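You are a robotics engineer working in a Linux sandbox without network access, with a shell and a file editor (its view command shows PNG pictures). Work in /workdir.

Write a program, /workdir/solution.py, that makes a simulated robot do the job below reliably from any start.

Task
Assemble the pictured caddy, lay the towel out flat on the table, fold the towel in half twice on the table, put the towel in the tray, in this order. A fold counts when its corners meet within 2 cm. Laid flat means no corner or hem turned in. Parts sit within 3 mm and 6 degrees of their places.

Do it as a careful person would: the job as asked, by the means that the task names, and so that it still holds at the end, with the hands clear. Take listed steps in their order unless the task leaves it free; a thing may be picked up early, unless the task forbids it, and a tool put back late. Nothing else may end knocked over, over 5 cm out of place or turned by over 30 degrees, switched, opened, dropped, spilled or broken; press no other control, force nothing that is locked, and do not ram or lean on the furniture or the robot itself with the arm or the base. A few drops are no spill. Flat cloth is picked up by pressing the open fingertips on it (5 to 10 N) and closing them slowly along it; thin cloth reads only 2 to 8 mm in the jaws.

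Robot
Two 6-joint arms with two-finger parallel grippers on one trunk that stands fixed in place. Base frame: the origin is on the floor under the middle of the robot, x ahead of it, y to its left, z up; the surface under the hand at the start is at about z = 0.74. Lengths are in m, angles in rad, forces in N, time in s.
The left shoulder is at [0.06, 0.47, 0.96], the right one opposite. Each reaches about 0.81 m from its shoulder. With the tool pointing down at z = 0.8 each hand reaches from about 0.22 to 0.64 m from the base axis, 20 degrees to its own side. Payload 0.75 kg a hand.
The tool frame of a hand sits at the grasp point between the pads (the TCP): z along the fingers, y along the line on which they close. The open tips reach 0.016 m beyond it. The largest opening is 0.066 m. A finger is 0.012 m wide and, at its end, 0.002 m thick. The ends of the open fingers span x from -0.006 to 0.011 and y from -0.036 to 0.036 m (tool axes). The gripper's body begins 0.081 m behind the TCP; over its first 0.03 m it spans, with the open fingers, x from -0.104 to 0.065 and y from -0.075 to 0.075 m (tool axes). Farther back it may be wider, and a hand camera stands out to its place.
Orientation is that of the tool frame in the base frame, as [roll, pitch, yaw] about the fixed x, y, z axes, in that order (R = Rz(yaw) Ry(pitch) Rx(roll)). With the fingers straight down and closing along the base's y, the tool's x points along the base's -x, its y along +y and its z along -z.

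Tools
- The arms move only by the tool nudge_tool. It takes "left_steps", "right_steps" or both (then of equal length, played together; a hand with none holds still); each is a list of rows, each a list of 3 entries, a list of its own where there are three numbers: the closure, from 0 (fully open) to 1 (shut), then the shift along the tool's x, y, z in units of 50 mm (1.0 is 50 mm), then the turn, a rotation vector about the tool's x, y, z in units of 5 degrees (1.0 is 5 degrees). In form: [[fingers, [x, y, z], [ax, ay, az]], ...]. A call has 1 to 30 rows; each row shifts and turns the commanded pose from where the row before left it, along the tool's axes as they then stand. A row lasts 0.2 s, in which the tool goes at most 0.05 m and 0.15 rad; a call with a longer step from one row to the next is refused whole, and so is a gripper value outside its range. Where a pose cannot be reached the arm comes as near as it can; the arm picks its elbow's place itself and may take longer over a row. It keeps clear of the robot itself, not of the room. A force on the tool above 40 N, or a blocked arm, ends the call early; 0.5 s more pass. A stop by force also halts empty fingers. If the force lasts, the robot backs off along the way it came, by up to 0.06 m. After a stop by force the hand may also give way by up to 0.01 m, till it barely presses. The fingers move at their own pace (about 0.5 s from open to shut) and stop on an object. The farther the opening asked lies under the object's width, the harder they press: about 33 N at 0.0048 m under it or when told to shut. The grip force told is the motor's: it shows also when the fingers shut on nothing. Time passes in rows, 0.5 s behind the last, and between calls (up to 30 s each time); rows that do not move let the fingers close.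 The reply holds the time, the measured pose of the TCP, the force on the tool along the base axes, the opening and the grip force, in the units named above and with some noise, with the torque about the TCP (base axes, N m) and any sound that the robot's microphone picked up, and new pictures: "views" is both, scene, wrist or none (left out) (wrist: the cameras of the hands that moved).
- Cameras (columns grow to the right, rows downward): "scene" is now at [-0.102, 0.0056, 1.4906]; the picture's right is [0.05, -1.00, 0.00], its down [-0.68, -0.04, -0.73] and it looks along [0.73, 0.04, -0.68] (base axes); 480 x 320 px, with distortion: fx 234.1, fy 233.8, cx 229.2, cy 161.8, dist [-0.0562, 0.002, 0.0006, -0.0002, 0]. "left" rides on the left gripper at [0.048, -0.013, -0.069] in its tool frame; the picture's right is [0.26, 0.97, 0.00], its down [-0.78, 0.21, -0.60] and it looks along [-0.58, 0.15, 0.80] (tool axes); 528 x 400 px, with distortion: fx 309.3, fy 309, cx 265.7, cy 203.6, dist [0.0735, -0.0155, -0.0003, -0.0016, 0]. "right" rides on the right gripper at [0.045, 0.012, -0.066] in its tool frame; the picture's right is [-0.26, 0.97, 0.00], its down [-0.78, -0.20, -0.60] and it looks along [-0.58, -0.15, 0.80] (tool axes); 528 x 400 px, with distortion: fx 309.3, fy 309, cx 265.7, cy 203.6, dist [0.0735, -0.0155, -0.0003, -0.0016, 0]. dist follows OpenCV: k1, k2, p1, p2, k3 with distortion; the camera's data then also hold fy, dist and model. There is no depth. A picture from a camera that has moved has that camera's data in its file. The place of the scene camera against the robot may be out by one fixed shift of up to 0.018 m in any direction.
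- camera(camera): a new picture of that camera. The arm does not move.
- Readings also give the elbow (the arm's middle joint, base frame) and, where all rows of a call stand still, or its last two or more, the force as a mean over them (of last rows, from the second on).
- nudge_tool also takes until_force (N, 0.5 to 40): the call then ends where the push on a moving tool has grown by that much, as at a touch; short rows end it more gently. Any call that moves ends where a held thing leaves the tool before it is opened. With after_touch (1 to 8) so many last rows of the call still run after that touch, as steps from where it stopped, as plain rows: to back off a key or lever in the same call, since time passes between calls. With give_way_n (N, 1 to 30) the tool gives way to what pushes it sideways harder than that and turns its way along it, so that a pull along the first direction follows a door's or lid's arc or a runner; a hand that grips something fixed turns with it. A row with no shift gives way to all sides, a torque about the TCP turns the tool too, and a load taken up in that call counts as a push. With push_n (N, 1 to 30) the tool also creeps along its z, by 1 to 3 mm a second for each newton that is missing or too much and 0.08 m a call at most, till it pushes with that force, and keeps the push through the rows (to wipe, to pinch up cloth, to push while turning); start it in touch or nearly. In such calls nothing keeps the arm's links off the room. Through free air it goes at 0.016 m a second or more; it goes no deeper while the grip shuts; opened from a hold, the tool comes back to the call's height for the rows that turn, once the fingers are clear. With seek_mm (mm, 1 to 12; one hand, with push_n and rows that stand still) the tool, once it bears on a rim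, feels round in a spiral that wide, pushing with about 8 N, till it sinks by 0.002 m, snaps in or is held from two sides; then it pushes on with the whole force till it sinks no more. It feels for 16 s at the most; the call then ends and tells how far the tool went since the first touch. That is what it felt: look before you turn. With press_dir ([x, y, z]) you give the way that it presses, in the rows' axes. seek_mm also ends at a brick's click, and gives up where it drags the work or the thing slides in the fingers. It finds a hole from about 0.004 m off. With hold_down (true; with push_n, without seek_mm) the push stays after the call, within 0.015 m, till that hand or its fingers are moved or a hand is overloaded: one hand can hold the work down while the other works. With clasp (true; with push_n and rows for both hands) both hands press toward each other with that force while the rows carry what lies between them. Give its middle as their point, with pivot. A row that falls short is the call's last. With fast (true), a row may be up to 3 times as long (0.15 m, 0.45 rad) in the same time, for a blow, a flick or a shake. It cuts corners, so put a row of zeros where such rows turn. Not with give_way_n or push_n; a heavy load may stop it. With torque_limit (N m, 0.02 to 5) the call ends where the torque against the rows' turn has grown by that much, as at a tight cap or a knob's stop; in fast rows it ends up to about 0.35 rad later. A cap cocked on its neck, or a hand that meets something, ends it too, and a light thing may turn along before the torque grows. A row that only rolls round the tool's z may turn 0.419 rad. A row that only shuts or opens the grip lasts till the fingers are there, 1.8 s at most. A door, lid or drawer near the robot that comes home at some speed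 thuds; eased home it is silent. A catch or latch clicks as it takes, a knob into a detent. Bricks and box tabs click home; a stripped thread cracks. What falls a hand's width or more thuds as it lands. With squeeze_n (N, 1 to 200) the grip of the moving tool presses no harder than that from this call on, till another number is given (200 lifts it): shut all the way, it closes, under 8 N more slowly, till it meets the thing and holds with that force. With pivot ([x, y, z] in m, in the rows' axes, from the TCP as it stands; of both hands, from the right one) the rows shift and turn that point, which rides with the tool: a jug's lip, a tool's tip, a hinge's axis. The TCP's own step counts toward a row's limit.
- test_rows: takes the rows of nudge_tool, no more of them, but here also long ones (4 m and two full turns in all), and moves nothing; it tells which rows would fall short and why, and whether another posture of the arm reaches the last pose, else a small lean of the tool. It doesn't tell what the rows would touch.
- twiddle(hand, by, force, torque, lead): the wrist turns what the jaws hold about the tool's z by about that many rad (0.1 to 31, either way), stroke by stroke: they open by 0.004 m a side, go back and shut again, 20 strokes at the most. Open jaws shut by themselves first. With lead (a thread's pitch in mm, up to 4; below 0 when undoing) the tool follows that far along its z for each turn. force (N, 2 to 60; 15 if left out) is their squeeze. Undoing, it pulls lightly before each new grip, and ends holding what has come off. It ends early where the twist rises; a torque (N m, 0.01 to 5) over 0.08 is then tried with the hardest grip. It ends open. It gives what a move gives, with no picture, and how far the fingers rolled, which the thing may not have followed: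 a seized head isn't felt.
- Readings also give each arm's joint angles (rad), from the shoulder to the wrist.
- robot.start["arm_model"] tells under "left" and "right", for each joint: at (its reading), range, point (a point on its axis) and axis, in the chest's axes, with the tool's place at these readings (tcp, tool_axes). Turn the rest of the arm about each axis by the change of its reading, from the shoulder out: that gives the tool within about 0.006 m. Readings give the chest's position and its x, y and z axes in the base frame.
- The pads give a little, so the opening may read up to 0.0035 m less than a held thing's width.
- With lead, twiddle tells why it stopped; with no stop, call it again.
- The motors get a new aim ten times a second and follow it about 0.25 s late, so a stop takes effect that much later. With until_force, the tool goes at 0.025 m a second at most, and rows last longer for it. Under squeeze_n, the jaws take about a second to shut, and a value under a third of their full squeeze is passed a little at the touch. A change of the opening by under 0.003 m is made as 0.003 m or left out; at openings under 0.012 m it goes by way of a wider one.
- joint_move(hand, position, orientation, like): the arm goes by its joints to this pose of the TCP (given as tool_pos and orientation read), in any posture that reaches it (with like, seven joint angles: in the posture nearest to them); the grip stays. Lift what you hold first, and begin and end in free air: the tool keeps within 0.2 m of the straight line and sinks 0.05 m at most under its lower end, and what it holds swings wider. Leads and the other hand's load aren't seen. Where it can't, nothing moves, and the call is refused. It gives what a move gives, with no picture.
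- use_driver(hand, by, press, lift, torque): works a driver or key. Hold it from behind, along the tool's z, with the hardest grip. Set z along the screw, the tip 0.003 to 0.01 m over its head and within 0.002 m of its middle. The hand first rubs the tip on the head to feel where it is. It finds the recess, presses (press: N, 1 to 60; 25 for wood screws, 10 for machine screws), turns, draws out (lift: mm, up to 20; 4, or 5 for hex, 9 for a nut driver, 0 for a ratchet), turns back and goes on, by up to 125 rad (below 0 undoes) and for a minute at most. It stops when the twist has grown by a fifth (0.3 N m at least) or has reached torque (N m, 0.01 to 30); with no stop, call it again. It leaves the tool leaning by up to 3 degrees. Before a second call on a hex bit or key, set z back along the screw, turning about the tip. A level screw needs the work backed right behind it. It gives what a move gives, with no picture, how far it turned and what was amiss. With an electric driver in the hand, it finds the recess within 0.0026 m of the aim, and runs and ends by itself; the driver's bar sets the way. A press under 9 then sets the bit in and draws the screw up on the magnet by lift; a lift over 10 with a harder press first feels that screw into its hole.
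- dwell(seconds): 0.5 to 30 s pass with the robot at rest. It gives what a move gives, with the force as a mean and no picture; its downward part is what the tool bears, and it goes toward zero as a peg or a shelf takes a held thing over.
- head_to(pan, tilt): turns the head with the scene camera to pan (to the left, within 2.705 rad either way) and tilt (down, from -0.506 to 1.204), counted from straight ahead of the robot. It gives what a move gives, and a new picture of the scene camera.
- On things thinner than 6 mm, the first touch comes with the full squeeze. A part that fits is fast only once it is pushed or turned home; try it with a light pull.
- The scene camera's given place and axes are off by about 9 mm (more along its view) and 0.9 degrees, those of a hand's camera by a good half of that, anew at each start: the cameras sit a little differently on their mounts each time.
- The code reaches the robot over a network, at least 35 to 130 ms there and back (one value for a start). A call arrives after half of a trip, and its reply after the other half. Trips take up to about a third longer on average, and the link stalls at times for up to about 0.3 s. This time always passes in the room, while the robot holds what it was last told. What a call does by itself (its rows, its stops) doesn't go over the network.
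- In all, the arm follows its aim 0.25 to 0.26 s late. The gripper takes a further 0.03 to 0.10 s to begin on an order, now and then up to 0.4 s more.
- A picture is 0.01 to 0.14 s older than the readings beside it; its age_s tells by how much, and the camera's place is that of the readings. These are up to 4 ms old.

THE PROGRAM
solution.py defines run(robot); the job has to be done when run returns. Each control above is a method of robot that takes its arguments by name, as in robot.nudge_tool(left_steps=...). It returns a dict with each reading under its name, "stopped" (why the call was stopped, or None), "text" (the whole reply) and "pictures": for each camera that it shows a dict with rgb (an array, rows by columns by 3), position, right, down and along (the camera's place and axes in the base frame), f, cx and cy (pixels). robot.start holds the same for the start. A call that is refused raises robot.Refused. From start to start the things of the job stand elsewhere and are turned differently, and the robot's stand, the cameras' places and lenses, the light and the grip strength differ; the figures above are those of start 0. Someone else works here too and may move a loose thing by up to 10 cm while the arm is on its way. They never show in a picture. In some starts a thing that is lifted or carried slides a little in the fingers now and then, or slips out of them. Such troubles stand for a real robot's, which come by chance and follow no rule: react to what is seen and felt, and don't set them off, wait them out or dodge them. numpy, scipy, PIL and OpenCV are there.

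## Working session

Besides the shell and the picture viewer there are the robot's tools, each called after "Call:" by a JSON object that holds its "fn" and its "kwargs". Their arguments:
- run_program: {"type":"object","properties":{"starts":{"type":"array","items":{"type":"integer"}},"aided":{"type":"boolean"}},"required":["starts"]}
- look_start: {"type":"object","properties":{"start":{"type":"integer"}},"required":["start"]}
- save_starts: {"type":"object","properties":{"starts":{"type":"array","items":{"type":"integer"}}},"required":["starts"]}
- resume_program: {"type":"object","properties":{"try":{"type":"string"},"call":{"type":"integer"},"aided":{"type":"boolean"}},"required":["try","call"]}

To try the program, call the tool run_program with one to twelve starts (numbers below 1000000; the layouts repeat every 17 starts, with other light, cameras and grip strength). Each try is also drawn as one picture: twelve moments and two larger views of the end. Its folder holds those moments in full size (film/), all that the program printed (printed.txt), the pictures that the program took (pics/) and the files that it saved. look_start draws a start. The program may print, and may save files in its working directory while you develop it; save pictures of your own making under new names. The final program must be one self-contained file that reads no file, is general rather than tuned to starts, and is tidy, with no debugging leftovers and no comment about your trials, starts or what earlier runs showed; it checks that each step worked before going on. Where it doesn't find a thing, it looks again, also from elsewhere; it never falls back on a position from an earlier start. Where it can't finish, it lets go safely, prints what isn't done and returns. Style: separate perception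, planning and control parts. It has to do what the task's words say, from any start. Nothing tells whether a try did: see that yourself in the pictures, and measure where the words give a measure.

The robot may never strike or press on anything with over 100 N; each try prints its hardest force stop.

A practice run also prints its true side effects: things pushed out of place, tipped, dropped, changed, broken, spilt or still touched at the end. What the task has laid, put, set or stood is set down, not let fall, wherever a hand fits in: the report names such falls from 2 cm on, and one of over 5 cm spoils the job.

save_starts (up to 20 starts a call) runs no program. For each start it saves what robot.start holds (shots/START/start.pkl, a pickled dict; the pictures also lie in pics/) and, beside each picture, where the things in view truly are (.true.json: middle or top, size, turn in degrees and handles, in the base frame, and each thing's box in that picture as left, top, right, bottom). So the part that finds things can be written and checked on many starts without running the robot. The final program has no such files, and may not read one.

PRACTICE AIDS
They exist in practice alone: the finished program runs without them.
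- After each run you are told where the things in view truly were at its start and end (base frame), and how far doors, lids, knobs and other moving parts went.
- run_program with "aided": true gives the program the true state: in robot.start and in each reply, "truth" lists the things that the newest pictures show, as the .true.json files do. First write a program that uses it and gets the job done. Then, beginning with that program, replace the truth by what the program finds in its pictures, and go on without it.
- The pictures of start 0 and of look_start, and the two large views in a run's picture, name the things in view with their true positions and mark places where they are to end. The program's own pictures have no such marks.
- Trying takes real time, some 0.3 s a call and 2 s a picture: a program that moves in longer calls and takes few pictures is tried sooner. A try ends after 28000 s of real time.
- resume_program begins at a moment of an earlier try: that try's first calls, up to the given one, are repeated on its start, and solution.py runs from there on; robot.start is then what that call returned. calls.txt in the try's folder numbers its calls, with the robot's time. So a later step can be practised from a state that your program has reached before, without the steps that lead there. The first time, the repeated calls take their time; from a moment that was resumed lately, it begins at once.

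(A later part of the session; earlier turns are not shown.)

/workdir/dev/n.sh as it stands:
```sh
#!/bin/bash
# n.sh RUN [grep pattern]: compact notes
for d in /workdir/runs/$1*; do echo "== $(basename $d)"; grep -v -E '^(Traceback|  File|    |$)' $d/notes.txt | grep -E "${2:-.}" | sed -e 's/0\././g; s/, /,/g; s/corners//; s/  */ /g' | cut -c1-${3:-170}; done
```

Call:
{"fn": "run_program", "kwargs": {"starts": [0,1,2,3,4,5,8,16], "aided": true}}

```text
start 0: the program ran to its end; ended at 316 s after 105 calls; force stops 0; side effects: none; picture: runs/020_start0/film.png
truly, at the start (base frame, m): sink caddy middle [0.32, -0.445, 0.751], turned -92.0 degrees; soap grid middle [0.445, -0.431, 0.758], turned -84.0 degrees; brush cup middle [0.457, -0.567, 0.773], turned 96.0 degrees; olive soap middle [0.575, -0.41, 0.76], turned -93.0 degrees; pot brush middle [0.642, -0.639, 0.756], turned 52.0 degrees; towel middle [0.507, 0.237, 0.761], its own corners [[0.552, 0.225, 0.741], [0.433, 0.115, 0.752], [0.53, 0.194, 0.797], [0.53, 0.418, 0.741]], 25% lying open; table top [0.645, -0.41, 0.74], turned 90.0 degrees; towel tray top [0.474, -0.194, 0.744], turned -96.0 degrees; tray middle [0.474, -0.194, 0.754], turned -96.0 degrees; yellow soap board middle [0.496, -0.469, 0.744], turned -84.0 degrees
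truly, at the end (base frame, m): sink caddy middle [0.32, -0.445, 0.751], turned -92.0 degrees; olive soap middle [0.575, -0.41, 0.76], turned -93.0 degrees; towel middle [0.431, 0.21, 0.743], its own corners [[0.294, -0.03, 0.751], [0.601, -0.013, 0.741], [0.567, 0.461, 0.743], [0.29, 0.406, 0.753]], 86% lying open; table top [0.645, -0.41, 0.74], turned 90.0 degrees; towel tray top [0.473, -0.195, 0.744], turned -96.0 degrees; tray middle [0.473, -0.195, 0.754], turned -96.0 degrees
EXC Failure('the towel could not be laid flat')

start 1: the program ran to its end; ended at 362 s after 129 calls; force stops 0; side effects: none; picture: runs/020_start1/film.png
truly, at the start (base frame, m): sink caddy middle [0.382, -0.482, 0.751], turned 73.0 degrees; soap grid middle [0.548, -0.432, 0.758], turned -6.0 degrees; brush cup middle [0.506, -0.5, 0.773], turned -93.0 degrees; olive soap middle [0.642, -0.377, 0.76], turned 99.0 degrees; pot brush middle [0.578, -0.516, 0.79], turned 177.0 degrees; towel middle [0.515, 0.301, 0.762], its own corners [[0.542, 0.238, 0.745], [0.424, 0.237, 0.741], [0.56, 0.283, 0.781], [0.676, 0.394, 0.741]], 25% lying open; table top [0.695, -0.36, 0.74], turned 90.0 degrees; towel tray top [0.542, -0.145, 0.744], turned -77.0 degrees; tray middle [0.542, -0.145, 0.754], turned -77.0 degrees; yellow soap board middle [0.556, -0.445, 0.744], turned -93.0 degrees
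truly, at the end (base frame, m): sink caddy middle [0.382, -0.482, 0.751], turned 73.0 degrees; olive soap middle [0.642, -0.377, 0.76], turned 99.0 degrees; towel middle [0.481, 0.266, 0.742], its own corners [[0.476, 0.028, 0.744], [0.372, 0.041, 0.741], [0.356, 0.507, 0.741], [0.502, 0.49, 0.761]], 70% lying open; table top [0.695, -0.36, 0.74], turned 90.0 degrees; towel tray top [0.542, -0.145, 0.744], turned -77.0 degrees; tray middle [0.542, -0.145, 0.754], turned -77.0 degrees; caddy leaflet middle [0.837, -0.243, 0.873], turned -91.0 degrees
EXC Failure('the towel could not be laid flat')

start 2: the program ran to its end; ended at 404 s after 135 calls; force stops 0; side effects: none; picture: runs/020_start2/film.png
truly, at the start (base frame, m): sink caddy middle [0.326, -0.555, 0.751], turned 109.0 degrees; soap grid middle [0.405, -0.396, 0.754], turned 16.0 degrees; brush cup middle [0.578, -0.541, 0.773], turned -121.0 degrees; olive soap middle [0.581, -0.392, 0.76], turned -74.0 degrees; pot brush middle [0.642, -0.472, 0.776], turned -90.0 degrees; towel middle [0.513, 0.254, 0.763], its own corners [[0.561, 0.186, 0.749], [0.472, 0.136, 0.742], [0.566, 0.244, 0.769], [0.57, 0.442, 0.741]], 24% lying open; table top [0.645, -0.41, 0.74], turned 90.0 degrees; towel tray top [0.425, -0.187, 0.744], turned -89.0 degrees; tray middle [0.425, -0.187, 0.754], turned -89.0 degrees; yellow soap board middle [0.505, -0.465, 0.744], turned -90.0 degrees
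truly, at the end (base frame, m): sink caddy middle [0.326, -0.555, 0.751], turned 109.0 degrees; soap grid middle [0.405, -0.396, 0.754], turned 16.0 degrees; olive soap middle [0.581, -0.392, 0.76], turned -74.0 degrees; pot brush middle [0.642, -0.472, 0.776], turned -90.0 degrees; towel middle [0.429, 0.201, 0.745], its own corners [[0.337, -0.027, 0.741], [0.526, -0.011, 0.741], [0.539, 0.43, 0.748], [0.315, 0.414, 0.769]], 67% lying open; towel tray top [0.425, -0.187, 0.744], turned -89.0 degrees; tray middle [0.425, -0.187, 0.754], turned -89.0 degrees; caddy leaflet middle [0.794, -0.308, 0.873], turned -102.0 degrees
EXC Failure('the towel could not be laid flat')

start 3: the program ran to its end; ended at 227 s after 80 calls; force stops 0; side effects: none; picture: runs/020_start3/film.png
truly, at the start (base frame, m): sink caddy middle [0.319, -0.424, 0.751], turned -62.0 degrees; soap grid middle [0.44, -0.306, 0.758], turned 89.0 degrees; brush cup middle [0.454, -0.474, 0.77], turned -71.0 degrees; olive soap middle [0.566, -0.333, 0.76], turned -179.0 degrees; pot brush middle [0.552, -0.405, 0.79], turned 113.0 degrees; towel middle [0.513, 0.357, 0.765], its own corners [[0.578, 0.318, 0.742], [0.455, 0.25, 0.769], [0.497, 0.309, 0.809], [0.583, 0.545, 0.741]], 24% lying open; table top [0.645, -0.31, 0.74], turned 90.0 degrees; towel tray top [0.469, -0.088, 0.744], turned -106.0 degrees; tray middle [0.469, -0.088, 0.754], turned -106.0 degrees; yellow soap board middle [0.505, -0.365, 0.744], turned -90.0 degrees
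truly, at the end (base frame, m): sink caddy middle [0.319, -0.424, 0.751], turned -62.0 degrees; soap grid middle [0.44, -0.306, 0.758], turned 89.0 degrees; brush cup middle [0.454, -0.474, 0.77], turned -71.0 degrees; olive soap middle [0.566, -0.333, 0.76], turned -179.0 degrees; pot brush middle [0.552, -0.405, 0.79], turned 113.0 degrees; towel middle [0.475, 0.295, 0.746], its own corners [[0.471, 0.037, 0.741], [0.473, 0.087, 0.759], [0.486, 0.532, 0.76], [0.307, 0.467, 0.759]], 53% lying open; table top [0.645, -0.31, 0.74], turned 90.0 degrees; towel tray top [0.469, -0.088, 0.744], turned -106.0 degrees
EXC Failure('the towel could not be laid flat')

start 4: the program ran to its end; ended at 271 s after 90 calls; force stops 0; side effects: none; picture: runs/020_start4/film.png
truly, at the start (base frame, m): sink caddy middle [0.333, -0.363, 0.751], turned 102.0 degrees; soap grid middle [0.458, -0.322, 0.758], turned -90.0 degrees; brush cup middle [0.45, -0.456, 0.773], turned -23.0 degrees; olive soap middle [0.586, -0.308, 0.76], turned -123.0 degrees; pot brush middle [0.528, -0.546, 0.756], turned -11.0 degrees; towel middle [0.501, 0.383, 0.759], its own corners [[0.552, 0.311, 0.741], [0.409, 0.309, 0.741], [0.432, 0.451, 0.741], [0.635, 0.516, 0.741]], 30% lying open; table top [0.645, -0.31, 0.74], turned 90.0 degrees; towel tray top [0.431, -0.082, 0.744], turned -83.0 degrees; tray middle [0.431, -0.082, 0.754], turned -83.0 degrees
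truly, at the end (base frame, m): sink caddy middle [0.333, -0.363, 0.751], turned 102.0 degrees; soap grid middle [0.458, -0.322, 0.758], turned -90.0 degrees; brush cup middle [0.45, -0.456, 0.773], turned -23.0 degrees; olive soap middle [0.586, -0.308, 0.76], turned -123.0 degrees; pot brush middle [0.528, -0.546, 0.756], turned -11.0 degrees; towel middle [0.447, 0.293, 0.745], its own corners [[0.43, 0.059, 0.741], [0.479, 0.065, 0.756], [0.526, 0.519, 0.748], [0.298, 0.485, 0.757]], 60% lying open; table top [0.645, -0.31, 0.74], turned 90.0 degrees; towel tray top [0.431, -0.082, 0.744], turned -83.0 degrees
EXC Failure('the towel could not be laid flat')

start 5: the program ran to its end; ended at 426 s after 147 calls; force stops 0; side effects: none; picture: runs/020_start5/film.png
truly, at the start (base frame, m): sink caddy middle [0.362, -0.569, 0.751], turned -94.0 degrees; soap grid middle [0.485, -0.484, 0.758], turned 105.0 degrees; brush cup middle [0.55, -0.6, 0.773], turned 82.0 degrees; olive soap middle [0.629, -0.461, 0.76], turned -120.0 degrees; pot brush middle [0.632, -0.548, 0.79], turned 50.0 degrees; towel middle [0.499, 0.232, 0.764], its own corners [[0.541, 0.146, 0.744], [0.433, 0.125, 0.773], [0.521, 0.174, 0.797], [0.569, 0.411, 0.741]], 23% lying open; table top [0.695, -0.46, 0.74], turned 90.0 degrees; towel tray top [0.54, -0.256, 0.744], turned -100.0 degrees
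truly, at the end (base frame, m): sink caddy middle [0.362, -0.569, 0.751], turned -94.0 degrees; soap grid middle [0.485, -0.484, 0.758], turned 105.0 degrees; towel middle [0.504, 0.14, 0.743], its own corners [[0.346, -0.065, 0.758], [0.634, -0.107, 0.741], [0.683, 0.362, 0.741], [0.353, 0.372, 0.755]], 89% lying open; towel tray top [0.54, -0.256, 0.744], turned -100.0 degrees; tray middle [0.54, -0.256, 0.754], turned -100.0 degrees
EXC Failure('the towel could not be laid flat')

start 8: the program ran to its end; ended at 403 s after 143 calls; force stops 0; side effects: none; picture: runs/020_start8/film.png
truly, at the start (base frame, m): sink caddy middle [0.325, -0.493, 0.751], turned -61.0 degrees; soap grid middle [0.505, -0.4, 0.758], turned -91.0 degrees; brush cup middle [0.461, -0.481, 0.773], turned -91.0 degrees; olive soap middle [0.598, -0.413, 0.76], turned -176.0 degrees; pot brush middle [0.555, -0.483, 0.79], turned -91.0 degrees; towel middle [0.501, 0.326, 0.759], its own corners [[0.527, 0.235, 0.741], [0.399, 0.288, 0.774], [0.463, 0.361, 0.747], [0.683, 0.432, 0.741]], 28% lying open; table top [0.645, -0.36, 0.74], turned 90.0 degrees; towel tray top [0.476, -0.14, 0.744], turned -80.0 degrees; tray middle [0.476, -0.14, 0.754], turned -80.0 degrees; yellow soap board middle [0.509, -0.424, 0.744], turned -91.0 degrees
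truly, at the end (base frame, m): sink caddy middle [0.325, -0.493, 0.751], turned -61.0 degrees; soap grid middle [0.505, -0.4, 0.758], turned -91.0 degrees; brush cup middle [0.461, -0.481, 0.773], turned -91.0 degrees; olive soap middle [0.598, -0.413, 0.76], turned -176.0 degrees; pot brush middle [0.555, -0.483, 0.79], turned -91.0 degrees; towel middle [0.479, -0.101, 0.76], its own corners [[0.432, -0.184, 0.745], [0.569, -0.16, 0.748], [0.419, -0.211, 0.76], [0.428, -0.191, 0.745]], 21% lying open; table top [0.645, -0.36, 0.74], turned 90.0 degrees; towel tray top [0.476, -0.14, 0.744], turned -80.0 degrees

start 16: the program ran to its end; ended at 337 s after 113 calls; force stops 0; side effects: none; picture: runs/020_start16/film.png
truly, at the start (base frame, m): sink caddy middle [0.383, -0.537, 0.751], turned -97.0 degrees; soap grid middle [0.535, -0.481, 0.758], turned 36.0 degrees; brush cup middle [0.552, -0.614, 0.773], turned 35.0 degrees; olive soap middle [0.654, -0.515, 0.759], turned -35.0 degrees; pot brush middle [0.64, -0.608, 0.79], turned -25.0 degrees; towel middle [0.478, 0.214, 0.762], its own corners [[0.519, 0.147, 0.741], [0.429, 0.088, 0.747], [0.497, 0.245, 0.784], [0.517, 0.39, 0.741]], 24% lying open; table top [0.695, -0.46, 0.74], turned 90.0 degrees; towel tray top [0.498, -0.268, 0.744], turned -97.0 degrees; tray middle [0.498, -0.268, 0.754], turned -97.0 degrees; yellow soap board middle [0.56, -0.532, 0.744], turned -84.0 degrees
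truly, at the end (base frame, m): sink caddy middle [0.383, -0.537, 0.751], turned -97.0 degrees; soap grid middle [0.535, -0.481, 0.758], turned 36.0 degrees; towel middle [0.506, 0.12, 0.748], its own corners [[0.583, -0.088, 0.741], [0.384, -0.021, 0.753], [0.41, 0.349, 0.741], [0.552, 0.333, 0.75]], 47% lying open; towel tray top [0.498, -0.268, 0.744], turned -97.0 degrees; tray middle [0.498, -0.268, 0.754], turned -97.0 degrees; caddy leaflet middle [0.84, -0.344, 0.873], turned -81.0 degrees
EXC Failure('the towel could not be laid flat')
```

```bash
cd /workdir; dev/n.sh 020 . 150 | grep -v -E '^(trail|diagonal)'
```

```text
== 020_start0
cal [.87,.98,.91]
survey # 28 t 87 [[548,222,1],[429,112,12],[526,191,57],[526,415,1]] open .25 top .818
 free [537,435] 83 .4
 pinch # 39 l at [533,412] axis 69 lean 1 w .0022 corner 3 [-5,0,1]
 tail [183,-247] dist 265 angle 104
 pinch # 50 r at [437,-40] axis -133 lean 1 w .0019 corner 1 [-2,-1,4]
 left peak on top False
 left peak on top True
 pinch # 64 l at [404,322] axis 21 lean 1 w .0018 corner 2 [-1,0,16]
survey # 71 t 210 [[270,-55,1],[503,18,12],[568,417,4],[286,408,2]] open .87 top .767
 sheet [487,322,401,265] yaw -4 flaw 54 blunt [4,5,10,3] ang [105,89,130,86] area .93
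 pinch # 77 l at [299,396] axis -6 lean 1 w .0034 corner 3 [-1,11,1]
 pinch # 77 r at [266,-35] axis 174 lean 1 w .0034 corner 0 [-3,-15,-2]
survey # 83 t 246 [[294,-30,1],[602,-12,1],[570,460,3],[310,425,1]] open .87 top .77
 sheet [464,304,464,270] yaw 3 flaw 13 blunt [4,3,7,3] ang [96,74,91,96] area .92
 pinch # 89 l at [308,412] axis 0 lean 1 w .0088 corner 3 [-20,9,-18]
 pinch # 89 r at [302,-8] axis -180 lean 1 w .0029 corner 0 [-1,-16,2]
survey # 95 t 283 [[295,-36,3],[599,-20,1],[569,453,4],[307,415,1]] open .86 top .765
 sheet [449,298,467,276] yaw 3 flaw 13 blunt [3,9,7,4] ang [90,87,95,91] area .9
 pinch # 101 l at [307,405] axis 1 lean 1 w .0026 corner 3 [-20,11,-13]
 pinch # 101 r at [312,-17] axis -179 lean 1 w .0024 corner 0 [-3,-15,12]
<run_path>.Failure: the towel could not be laid flat
wall 785 cpu 9
== 020_start1
cal [.94,.9,.88]
survey # 29 t 84 [[542,239,5],[424,239,1],[560,284,41],[677,394,1]] open .25 top .801
 free [674,401] 83 .5
 pinch # 41 l at [659,400] axis 141 lean 17 w .0023 corner 3 [8,9,-2]
 tail [146,-235] dist 261 angle 112
 pinch # 52 r at [446,44] axis -177 lean 26 w .0023 corner 1 [1,-5,24]
 left peak on top False
 pinch # 66 l at [582,348] axis 9 lean 1 w .002 corner 2 [-1,4,20]
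survey # 73 t 216 [[368,38,1],[541,43,1],[532,474,3],[360,467,20]] open .68 top .782
 sheet [428,253,434,223] yaw -1 flaw 45 blunt [8,9,6,8] ang [129,122,126,78] area .75
 pinch # 80 l at [367,465] axis 177 lean 1 w .002 corner 3 [-1,-4,30]
 pinch # 80 r at [353,59] axis 177 lean 12 w .002 corner 0 [0,-19,-3]
survey # 87 t 254 [[336,50,1],[627,38,19],[648,503,4],[328,473,24]] open .88 top .779
 sheet [437,316,464,313] yaw 0 flaw 30 blunt [2,13,4,3] ang [120,46,92,88] area .95
 stop # 94 stopped in row 4 (right hand): the held thing left the tool; the comma
 pinch # 98 l at [336,472] axis 180 lean 1 w .0023 corner 3 [-1,-9,26]
 pinch # 98 r at [346,51] axis 180 lean 9 w .0 corner 0 [-23,-1,-34]
 pinch # 104 r at [344,48] axis 180 lean 6 w .0 corner 0 [-35,10,-30]
 pinch # 110 r at [318,59] axis 180 lean 6 w .002 corner 0 [1,-2,2]
survey # 117 t 332 [[348,57,11],[665,56,17],[633,523,3],[331,474,20]] open .9 top .767
 sheet [425,330,472,302] yaw 4 flaw 22 blunt [3,3,4,4] ang [116,84,96,89] area .97
 pinch # 125 l at [342,471] axis 2 lean 1 w .002 corner 3 [0,-5,27]
 pinch # 125 r at [358,74] axis -178 lean 14 w .002 corner 0 [2,-11,19]
<run_path>.Failure: the towel could not be laid flat
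wall 879 cpu 10
== 020_start16
cal [.9,.99,.91]
survey # 29 t 83 [[518,146,1],[428,87,7],[497,244,44],[517,389,1]] open .24 top .809
 free [529,412] 81 .7
 pinch # 40 l at [523,390] axis 65 lean 1 w .0025 corner 3 [2,-1,1]
 tail [160,-145] dist 251 angle 103
 pinch # 51 r at [466,-6] axis -163 lean 14 w .0 corner 1 [-2,-5,-22]
 pinch # 58 r at [469,-1] axis -155 lean 23 w .0013 corner 1 [2,-4,7]
 left peak on top True
 pinch # 70 l at [445,238] axis 15 lean 1 w .0017 corner 2 [-3,7,13]
survey # 76 t 225 [[421,-25,1],[595,-85,45],[580,346,1],[347,340,24]] open .62 top .793
 sheet [387,284,434,229] yaw 4 flaw 60 blunt [6,4,24,5] ang [109,120,31,104] area .67
 pinch # 83 l at [355,321] axis 0 lean 1 w .0013 corner 3 [1,20,23]
 pinch # 83 r at [348,-23] axis -180 lean 1 w .002 corner 0 [32,-12,-29]
survey # 89 t 269 [[565,-100,8],[348,-45,7],[352,317,1],[516,321,11]] open .57 top .79
 sheet [375,249,401,236] yaw 4 flaw 34 blunt [9,3,2,4] ang [77,74,113,86] area .64
 pinch # 96 l at [349,301] axis 3 lean 1 w .0034 corner 2 [-2,18,-11]
 pinch # 96 r at [363,-39] axis -177 lean 1 w .0018 corner 1 [-18,-17,23]
survey # 102 t 304 [[471,-71,1],[537,-70,59],[573,327,3],[402,340,1]] open .59 top .799
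 sheet [396,172,413,250] yaw 0 flaw 44 blunt [8,6,14,3] ang [82,137,66,90] area .63
 pinch # 109 l at [380,327] axis 6 lean 1 w .0025 corner 3 [0,4,-23]
 pinch # 109 r at [423,-30] axis -174 lean 1 w .002 corner 0 [21,-49,-11]
<run_path>.Failure: the towel could not be laid flat
wall 835 cpu 9
== 020_start2
cal [.96,.95,.88]
survey # 30 t 92 [[558,186,9],[469,136,2],[562,244,29],[565,442,1]] open .24 top .814
 free [563,450] 78 .9
 pinch # 42 l at [554,436] axis 51 lean 1 w .0021 corner 3 [20,-3,1]
 tail [181,-240] dist 262 angle 158
RETRY # 47 a corner of the towel is not where it was seen <- lay_flat open_up take_diagonal take_
survey # 53 t 171 [[330,142,11],[401,119,1],[418,203,29],[567,155,1]] open .25 top .8
 free [584,159] 80 1.1
RETRY # 58 the left arm cannot reach [.58 .18 .88] <- lay_flat open_up take_diagonal take_ look_closely goto
survey # 59 t 190 [[330,142,11],[401,119,1],[418,203,29],[567,155,1]] open .25 top .8
 free [584,159] 81 1.3
 pinch # 70 l at [569,162] axis 116 lean 14 w .0021 corner 3 [0,-2,1]
 tail [169,-79] dist 241 angle 67
 pinch # 82 r at [423,121] axis 161 lean 37 w .0024 corner 1 [-5,-14,11]
 left peak on top False
 left peak on top False
RETRY # 87 the towel did not open along its diagonal <- lay_flat open_up lay_diagonal
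survey # 92 t 288 [[430,140,1],[463,-66,2],[386,268,1],[498,377,29]] open .42 top .782
 free [524,407] 90 1.9
 pinch # 104 l at [502,387] axis 101 lean 1 w .0024 corner 3 [-14,-7,13]
 tail [176,-106] dist 234 angle 51
 pinch # 116 r at [435,95] axis 122 lean 34 w .0018 corner 1 [-11,-8,-2]
 left peak on top False
 left peak on top True
 pinch # 131 l at [430,326] axis 14 lean 1 w .0018 corner 2 [-2,3,22]
<run_path>.Failure: the towel could not be laid flat
wall 897 cpu 10
== 020_start3
cal [.92,.95,.89]
survey # 28 t 86 [[577,325,2],[455,256,29],[496,315,69],[580,552,1]] open .24 top .819
 free [582,551] 91 .4
 pinch # 39 l at [571,539] axis 54 lean 1 w .0021 corner 3 [4,-2,2]
 tail [66,-185] dist 291 angle 86
 pinch # 52 r at [322,157] axis -162 lean 37 w .0028 corner 1 [-12,22,-19]
 pinch # 64 l at [394,394] axis 6 lean 1 w .0018 corner 2 [-2,3,15]
survey # 71 t 200 [[472,43,1],[474,93,19],[483,538,20],[305,472,19]] open .53 top .783
 sheet [768,29,784,219] yaw 15 flaw 83 blunt [6,26,10,4] ang [124,25,105,76] area .63
RETRY # 71 the right arm cannot reach [ .61 -.25 .88] <- lay_flat take_ look_closely goto
survey # 75 t 205 [[472,43,1],[474,93,19],[483,538,20],[305,472,19]] open .53 top .783
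 sheet [785,27,786,209] yaw 15 flaw 86 blunt [5,32,11,4] ang [123,22,102,75] area .63
RETRY # 76 the towel is not in view <- lay_flat take_ look_closely __init__
survey # 78 t 216 [[472,43,1],[474,93,19],[483,538,20],[305,472,19]] open .53 top .783
 sheet [785,25,789,201] yaw 15 flaw 87 blunt [4,29,13,7] ang [124,23,85,78] area .63
RETRY # 79 the towel is not in view <- lay_flat take_ look_closely __init__
<run_path>.Failure: the towel could not be laid flat
wall 473 cpu 8
== 020_start4
cal [.98,.96,.9]
survey # 29 t 92 [[551,310,1],[408,308,1],[431,450,1],[634,515,1]] open .3 top .794
 free [637,517] 85 .3
 pinch # 41 l at [620,511] axis 18 lean 1 w .002 corner 3 [-1,-1,1]
 tail [85,-177] dist 272 angle 116
 pinch # 53 r at [330,162] axis -172 lean 40 w .0018 corner 1 [4,-21,14]
 left peak on top True
 stop # 64 stopped in row 4 (left hand): the held thing left the tool; the comman
 pinch # 67 l at [349,391] axis 27 lean 1 w .0 corner 2 [-18,4,-29]
 pinch # 73 l at [343,392] axis 158 lean 1 w .002 corner 2 [0,0,1]
survey # 80 t 232 [[428,58,1],[477,64,16],[525,518,8],[297,485,17]] open .6 top .785
 sheet [467,141,441,234] yaw 10 flaw 37 blunt [6,3,5,5] ang [122,104,107,96] area .64
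RETRY # 81 a corner of the towel is not where it was seen <- lay_flat take_
survey # 85 t 248 [[428,58,1],[477,64,16],[525,518,8],[297,485,17]] open .6 top .785
 sheet [472,142,435,232] yaw 9 flaw 37 blunt [4,4,6,5] ang [123,102,108,95] area .64
RETRY # 86 a corner of the towel is not where it was seen <- lay_flat take_
survey # 88 t 260 [[428,58,1],[477,64,16],[525,518,8],[297,485,17]] open .6 top .785
 sheet [473,142,440,231] yaw 9 flaw 38 blunt [4,4,6,3] ang [124,103,109,97] area .64
RETRY # 89 a corner of the towel is not where it was seen <- lay_flat take_
<run_path>.Failure: the towel could not be laid flat
wall 607 cpu 8
== 020_start5
cal [.91,.93,.91]
survey # 28 t 83 [[540,150,4],[432,128,33],[520,178,57],[565,415,1]] open .23 top .81
 free [531,422] 91 1.7
 pinch # 38 l at [517,406] axis 131 lean 1 w .0018 corner 3 [44,30,-30]
 tail [177,-201] dist 247 angle 91
 pinch # 48 r at [485,-61] axis 172 lean 6 w .0018 corner 1 [2,5,6]
 left peak on top False
RETRY # 53 the towel did not open along its diagonal <- lay_flat open_up lay_diagonal
survey # 58 t 181 [[430,17,1],[501,-107,1],[351,321,1],[528,321,1]] open .47 top .768
 free [315,323] 95 .6
 pinch # 68 l at [329,311] axis -27 lean 1 w .0029 corner 2 [8,16,-17]
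 tail [183,-226] dist 252 angle 111
 pinch # 78 r at [484,-76] axis 171 lean 3 w .0036 corner 0 [-1,-9,-16]
 stop # 87 stopped in row 4 (left hand): the held thing left the tool; the comman
 pinch # 91 l at [401,238] axis 5 lean 1 w .0014 corner 3 [-2,0,4]
survey # 97 t 283 [[536,-84,1],[480,80,9],[387,365,1],[494,365,10]] open .37 top .769
 free [570,377] 86 .4
 pinch # 108 l at [562,358] axis 46 lean 1 w .009 corner 3 [-59,-5,11]
 tail [149,-158] dist 266 angle 142
 pinch # 119 r at [448,18] axis 141 lean 14 w .0018 corner 1 [4,3,34]
 left peak on top True
 pinch # 130 l at [439,293] axis -21 lean 1 w .0018 corner 2 [-4,-6,18]
survey # 137 t 394 [[356,-89,7],[505,-79,8],[514,342,37],[398,377,6]] open .66 top .782
 sheet [474,248,473,188] yaw -2 flaw 43 blunt [4,5,2,6] ang [97,92,96,81] area .74
 pinch # 143 l at [406,359] axis -6 lean 1 w .0018 corner 3 [-1,9,16]
 pinch # 143 r at [364,-72] axis 174 lean 1 w .0018 corner 0 [1,-12,18]
<run_path>.Failure: the towel could not be laid flat
wall 1063 cpu 11
== 020_start8
cal [.89,.87,.9]
survey # 29 t 86 [[532,237,1],[404,290,34],[468,363,7],[689,433,1]] open .28 top .8
 free [691,440] 95 .2
 pinch # 42 l at [673,435] axis 37 lean 23 w .002 corner 3 [4,-10,-1]
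 tail [110,-169] dist 305 angle 98
 pinch # 54 r at [371,84] axis 161 lean 20 w .002 corner 1 [1,8,-1]
 left peak on top True
 pinch # 66 l at [343,379] axis 138 lean 1 w .0017 corner 2 [-3,-4,15]
survey # 73 t 206 [[314,6,4],[511,89,18],[487,494,3],[307,466,18]] open .74 top .764
 sheet [468,242,481,263] yaw 0 flaw 9 blunt [6,2,3,6] ang [113,93,96,71] area .81
 pinch # 80 l at [313,451] axis 2 lean 1 w .0017 corner 3 [7,16,21]
 pinch # 80 r at [326,23] axis -178 lean 1 w .002 corner 0 [0,-2,16]
survey # 87 t 250 [[316,43,16],[578,38,1],[635,494,1],[316,496,19]] open .89 top .771
 sheet [464,301,460,318] yaw -1 flaw 19 blunt [6,3,4,3] ang [97,108,88,103] area .99
 pinch # 94 l at [324,491] axis 180 lean 1 w .0017 corner 3 [-2,-1,23]
 pinch # 94 r at [318,54] axis 180 lean 6 w .0017 corner 0 [-1,-3,16]
survey # 101 t 292 [[318,38,13],[596,47,1],[624,513,1],[298,494,15]] open .92 top .769
 sheet [464,307,470,321] yaw 1 flaw 9 blunt [3,7,5,4] ang [106,95,95,92] area 1.03
FLAT
 pinch # 108 l at [315,489] axis -179 lean 1 w .002 corner 3 [-3,-4,23]
 pinch # 108 r at [322,57] axis -179 lean 6 w .0017 corner 0 [-1,-17,15]
survey # 116 t 332 [[492,33,2],[486,39,1],[475,510,1],[499,496,1]] open .5 top .757
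 sheet [477,153,463,168] yaw 0 flaw 13 blunt [12,6,7,4] ang [70,85,88,109] area .53
HALF
 pinch # 121 l at [418,499] axis 90 lean 6 w .002 corner 2 [55,10,-9]
survey # 128 t 363 [[492,36,2],[486,42,1],[470,44,19],[473,53,4]] open .26 top .784
 sheet [226,158,240,178] yaw 1 flaw 12 blunt [4,6,5,9] ang [105,87,114,80] area .28
QUARTER
 pinch # 136 r at [415,49] axis 91 lean 17 w .0041 corner 2 [58,-5,2]
tray # 143 t 402 [[437,-182,5],[574,-158,8],[424,-209,20],[433,-189,5]] open .21 top .799
wall 983 cpu 10
```

```bash
cd /workdir; ls; ls src dev dev/exp; wc -l src/*
```

```text
dev
pics
runs
shots
solution.py
src
start0
view
dev:
D7.pkl
P.pkl
__pycache__
a.txt
an1.py
an1c.py
an2.py
an3.py
an4.py
an5.py
an6.py
an7.py
build.py
cache
cal2_007_start0.pkl
cal2_007_start10.pkl
cal2_007_start18.pkl
cal2_007_start8.pkl
cal_003_start0.pkl
cal_004_start5.pkl
col.py
d.py
exp
fake.py
fing.pkl
fing.py
fing2.py
fit0.py
fit1.py
fit2.py
g.py
last.py
lib.py
mont.py
n.sh
sc.py
t.py
t2.py
t3.py
t4.py
t5.py
t6.py
t7.py
t8.py
t9.py
tw.py
wrap.py
x.py

dev/exp:
cal0.py
cal1.py
p1.py
t1.py
t2.py
t3.py
t4.py
t5.py
t6.py
w1.py

src:
00_head.py
10_geometry.py
20_fit.py
22_things.py
24_cloth.py
30_planning.py
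40_control.py
42_cloth.py
50_task.py
54_towel.py
   25 src/00_head.py
  169 src/10_geometry.py
  362 src/20_fit.py
  124 src/22_things.py
  159 src/24_cloth.py
  116 src/30_planning.py
  237 src/40_control.py
   56 src/42_cloth.py
   57 src/50_task.py
  295 src/54_towel.py
 1600 total
```

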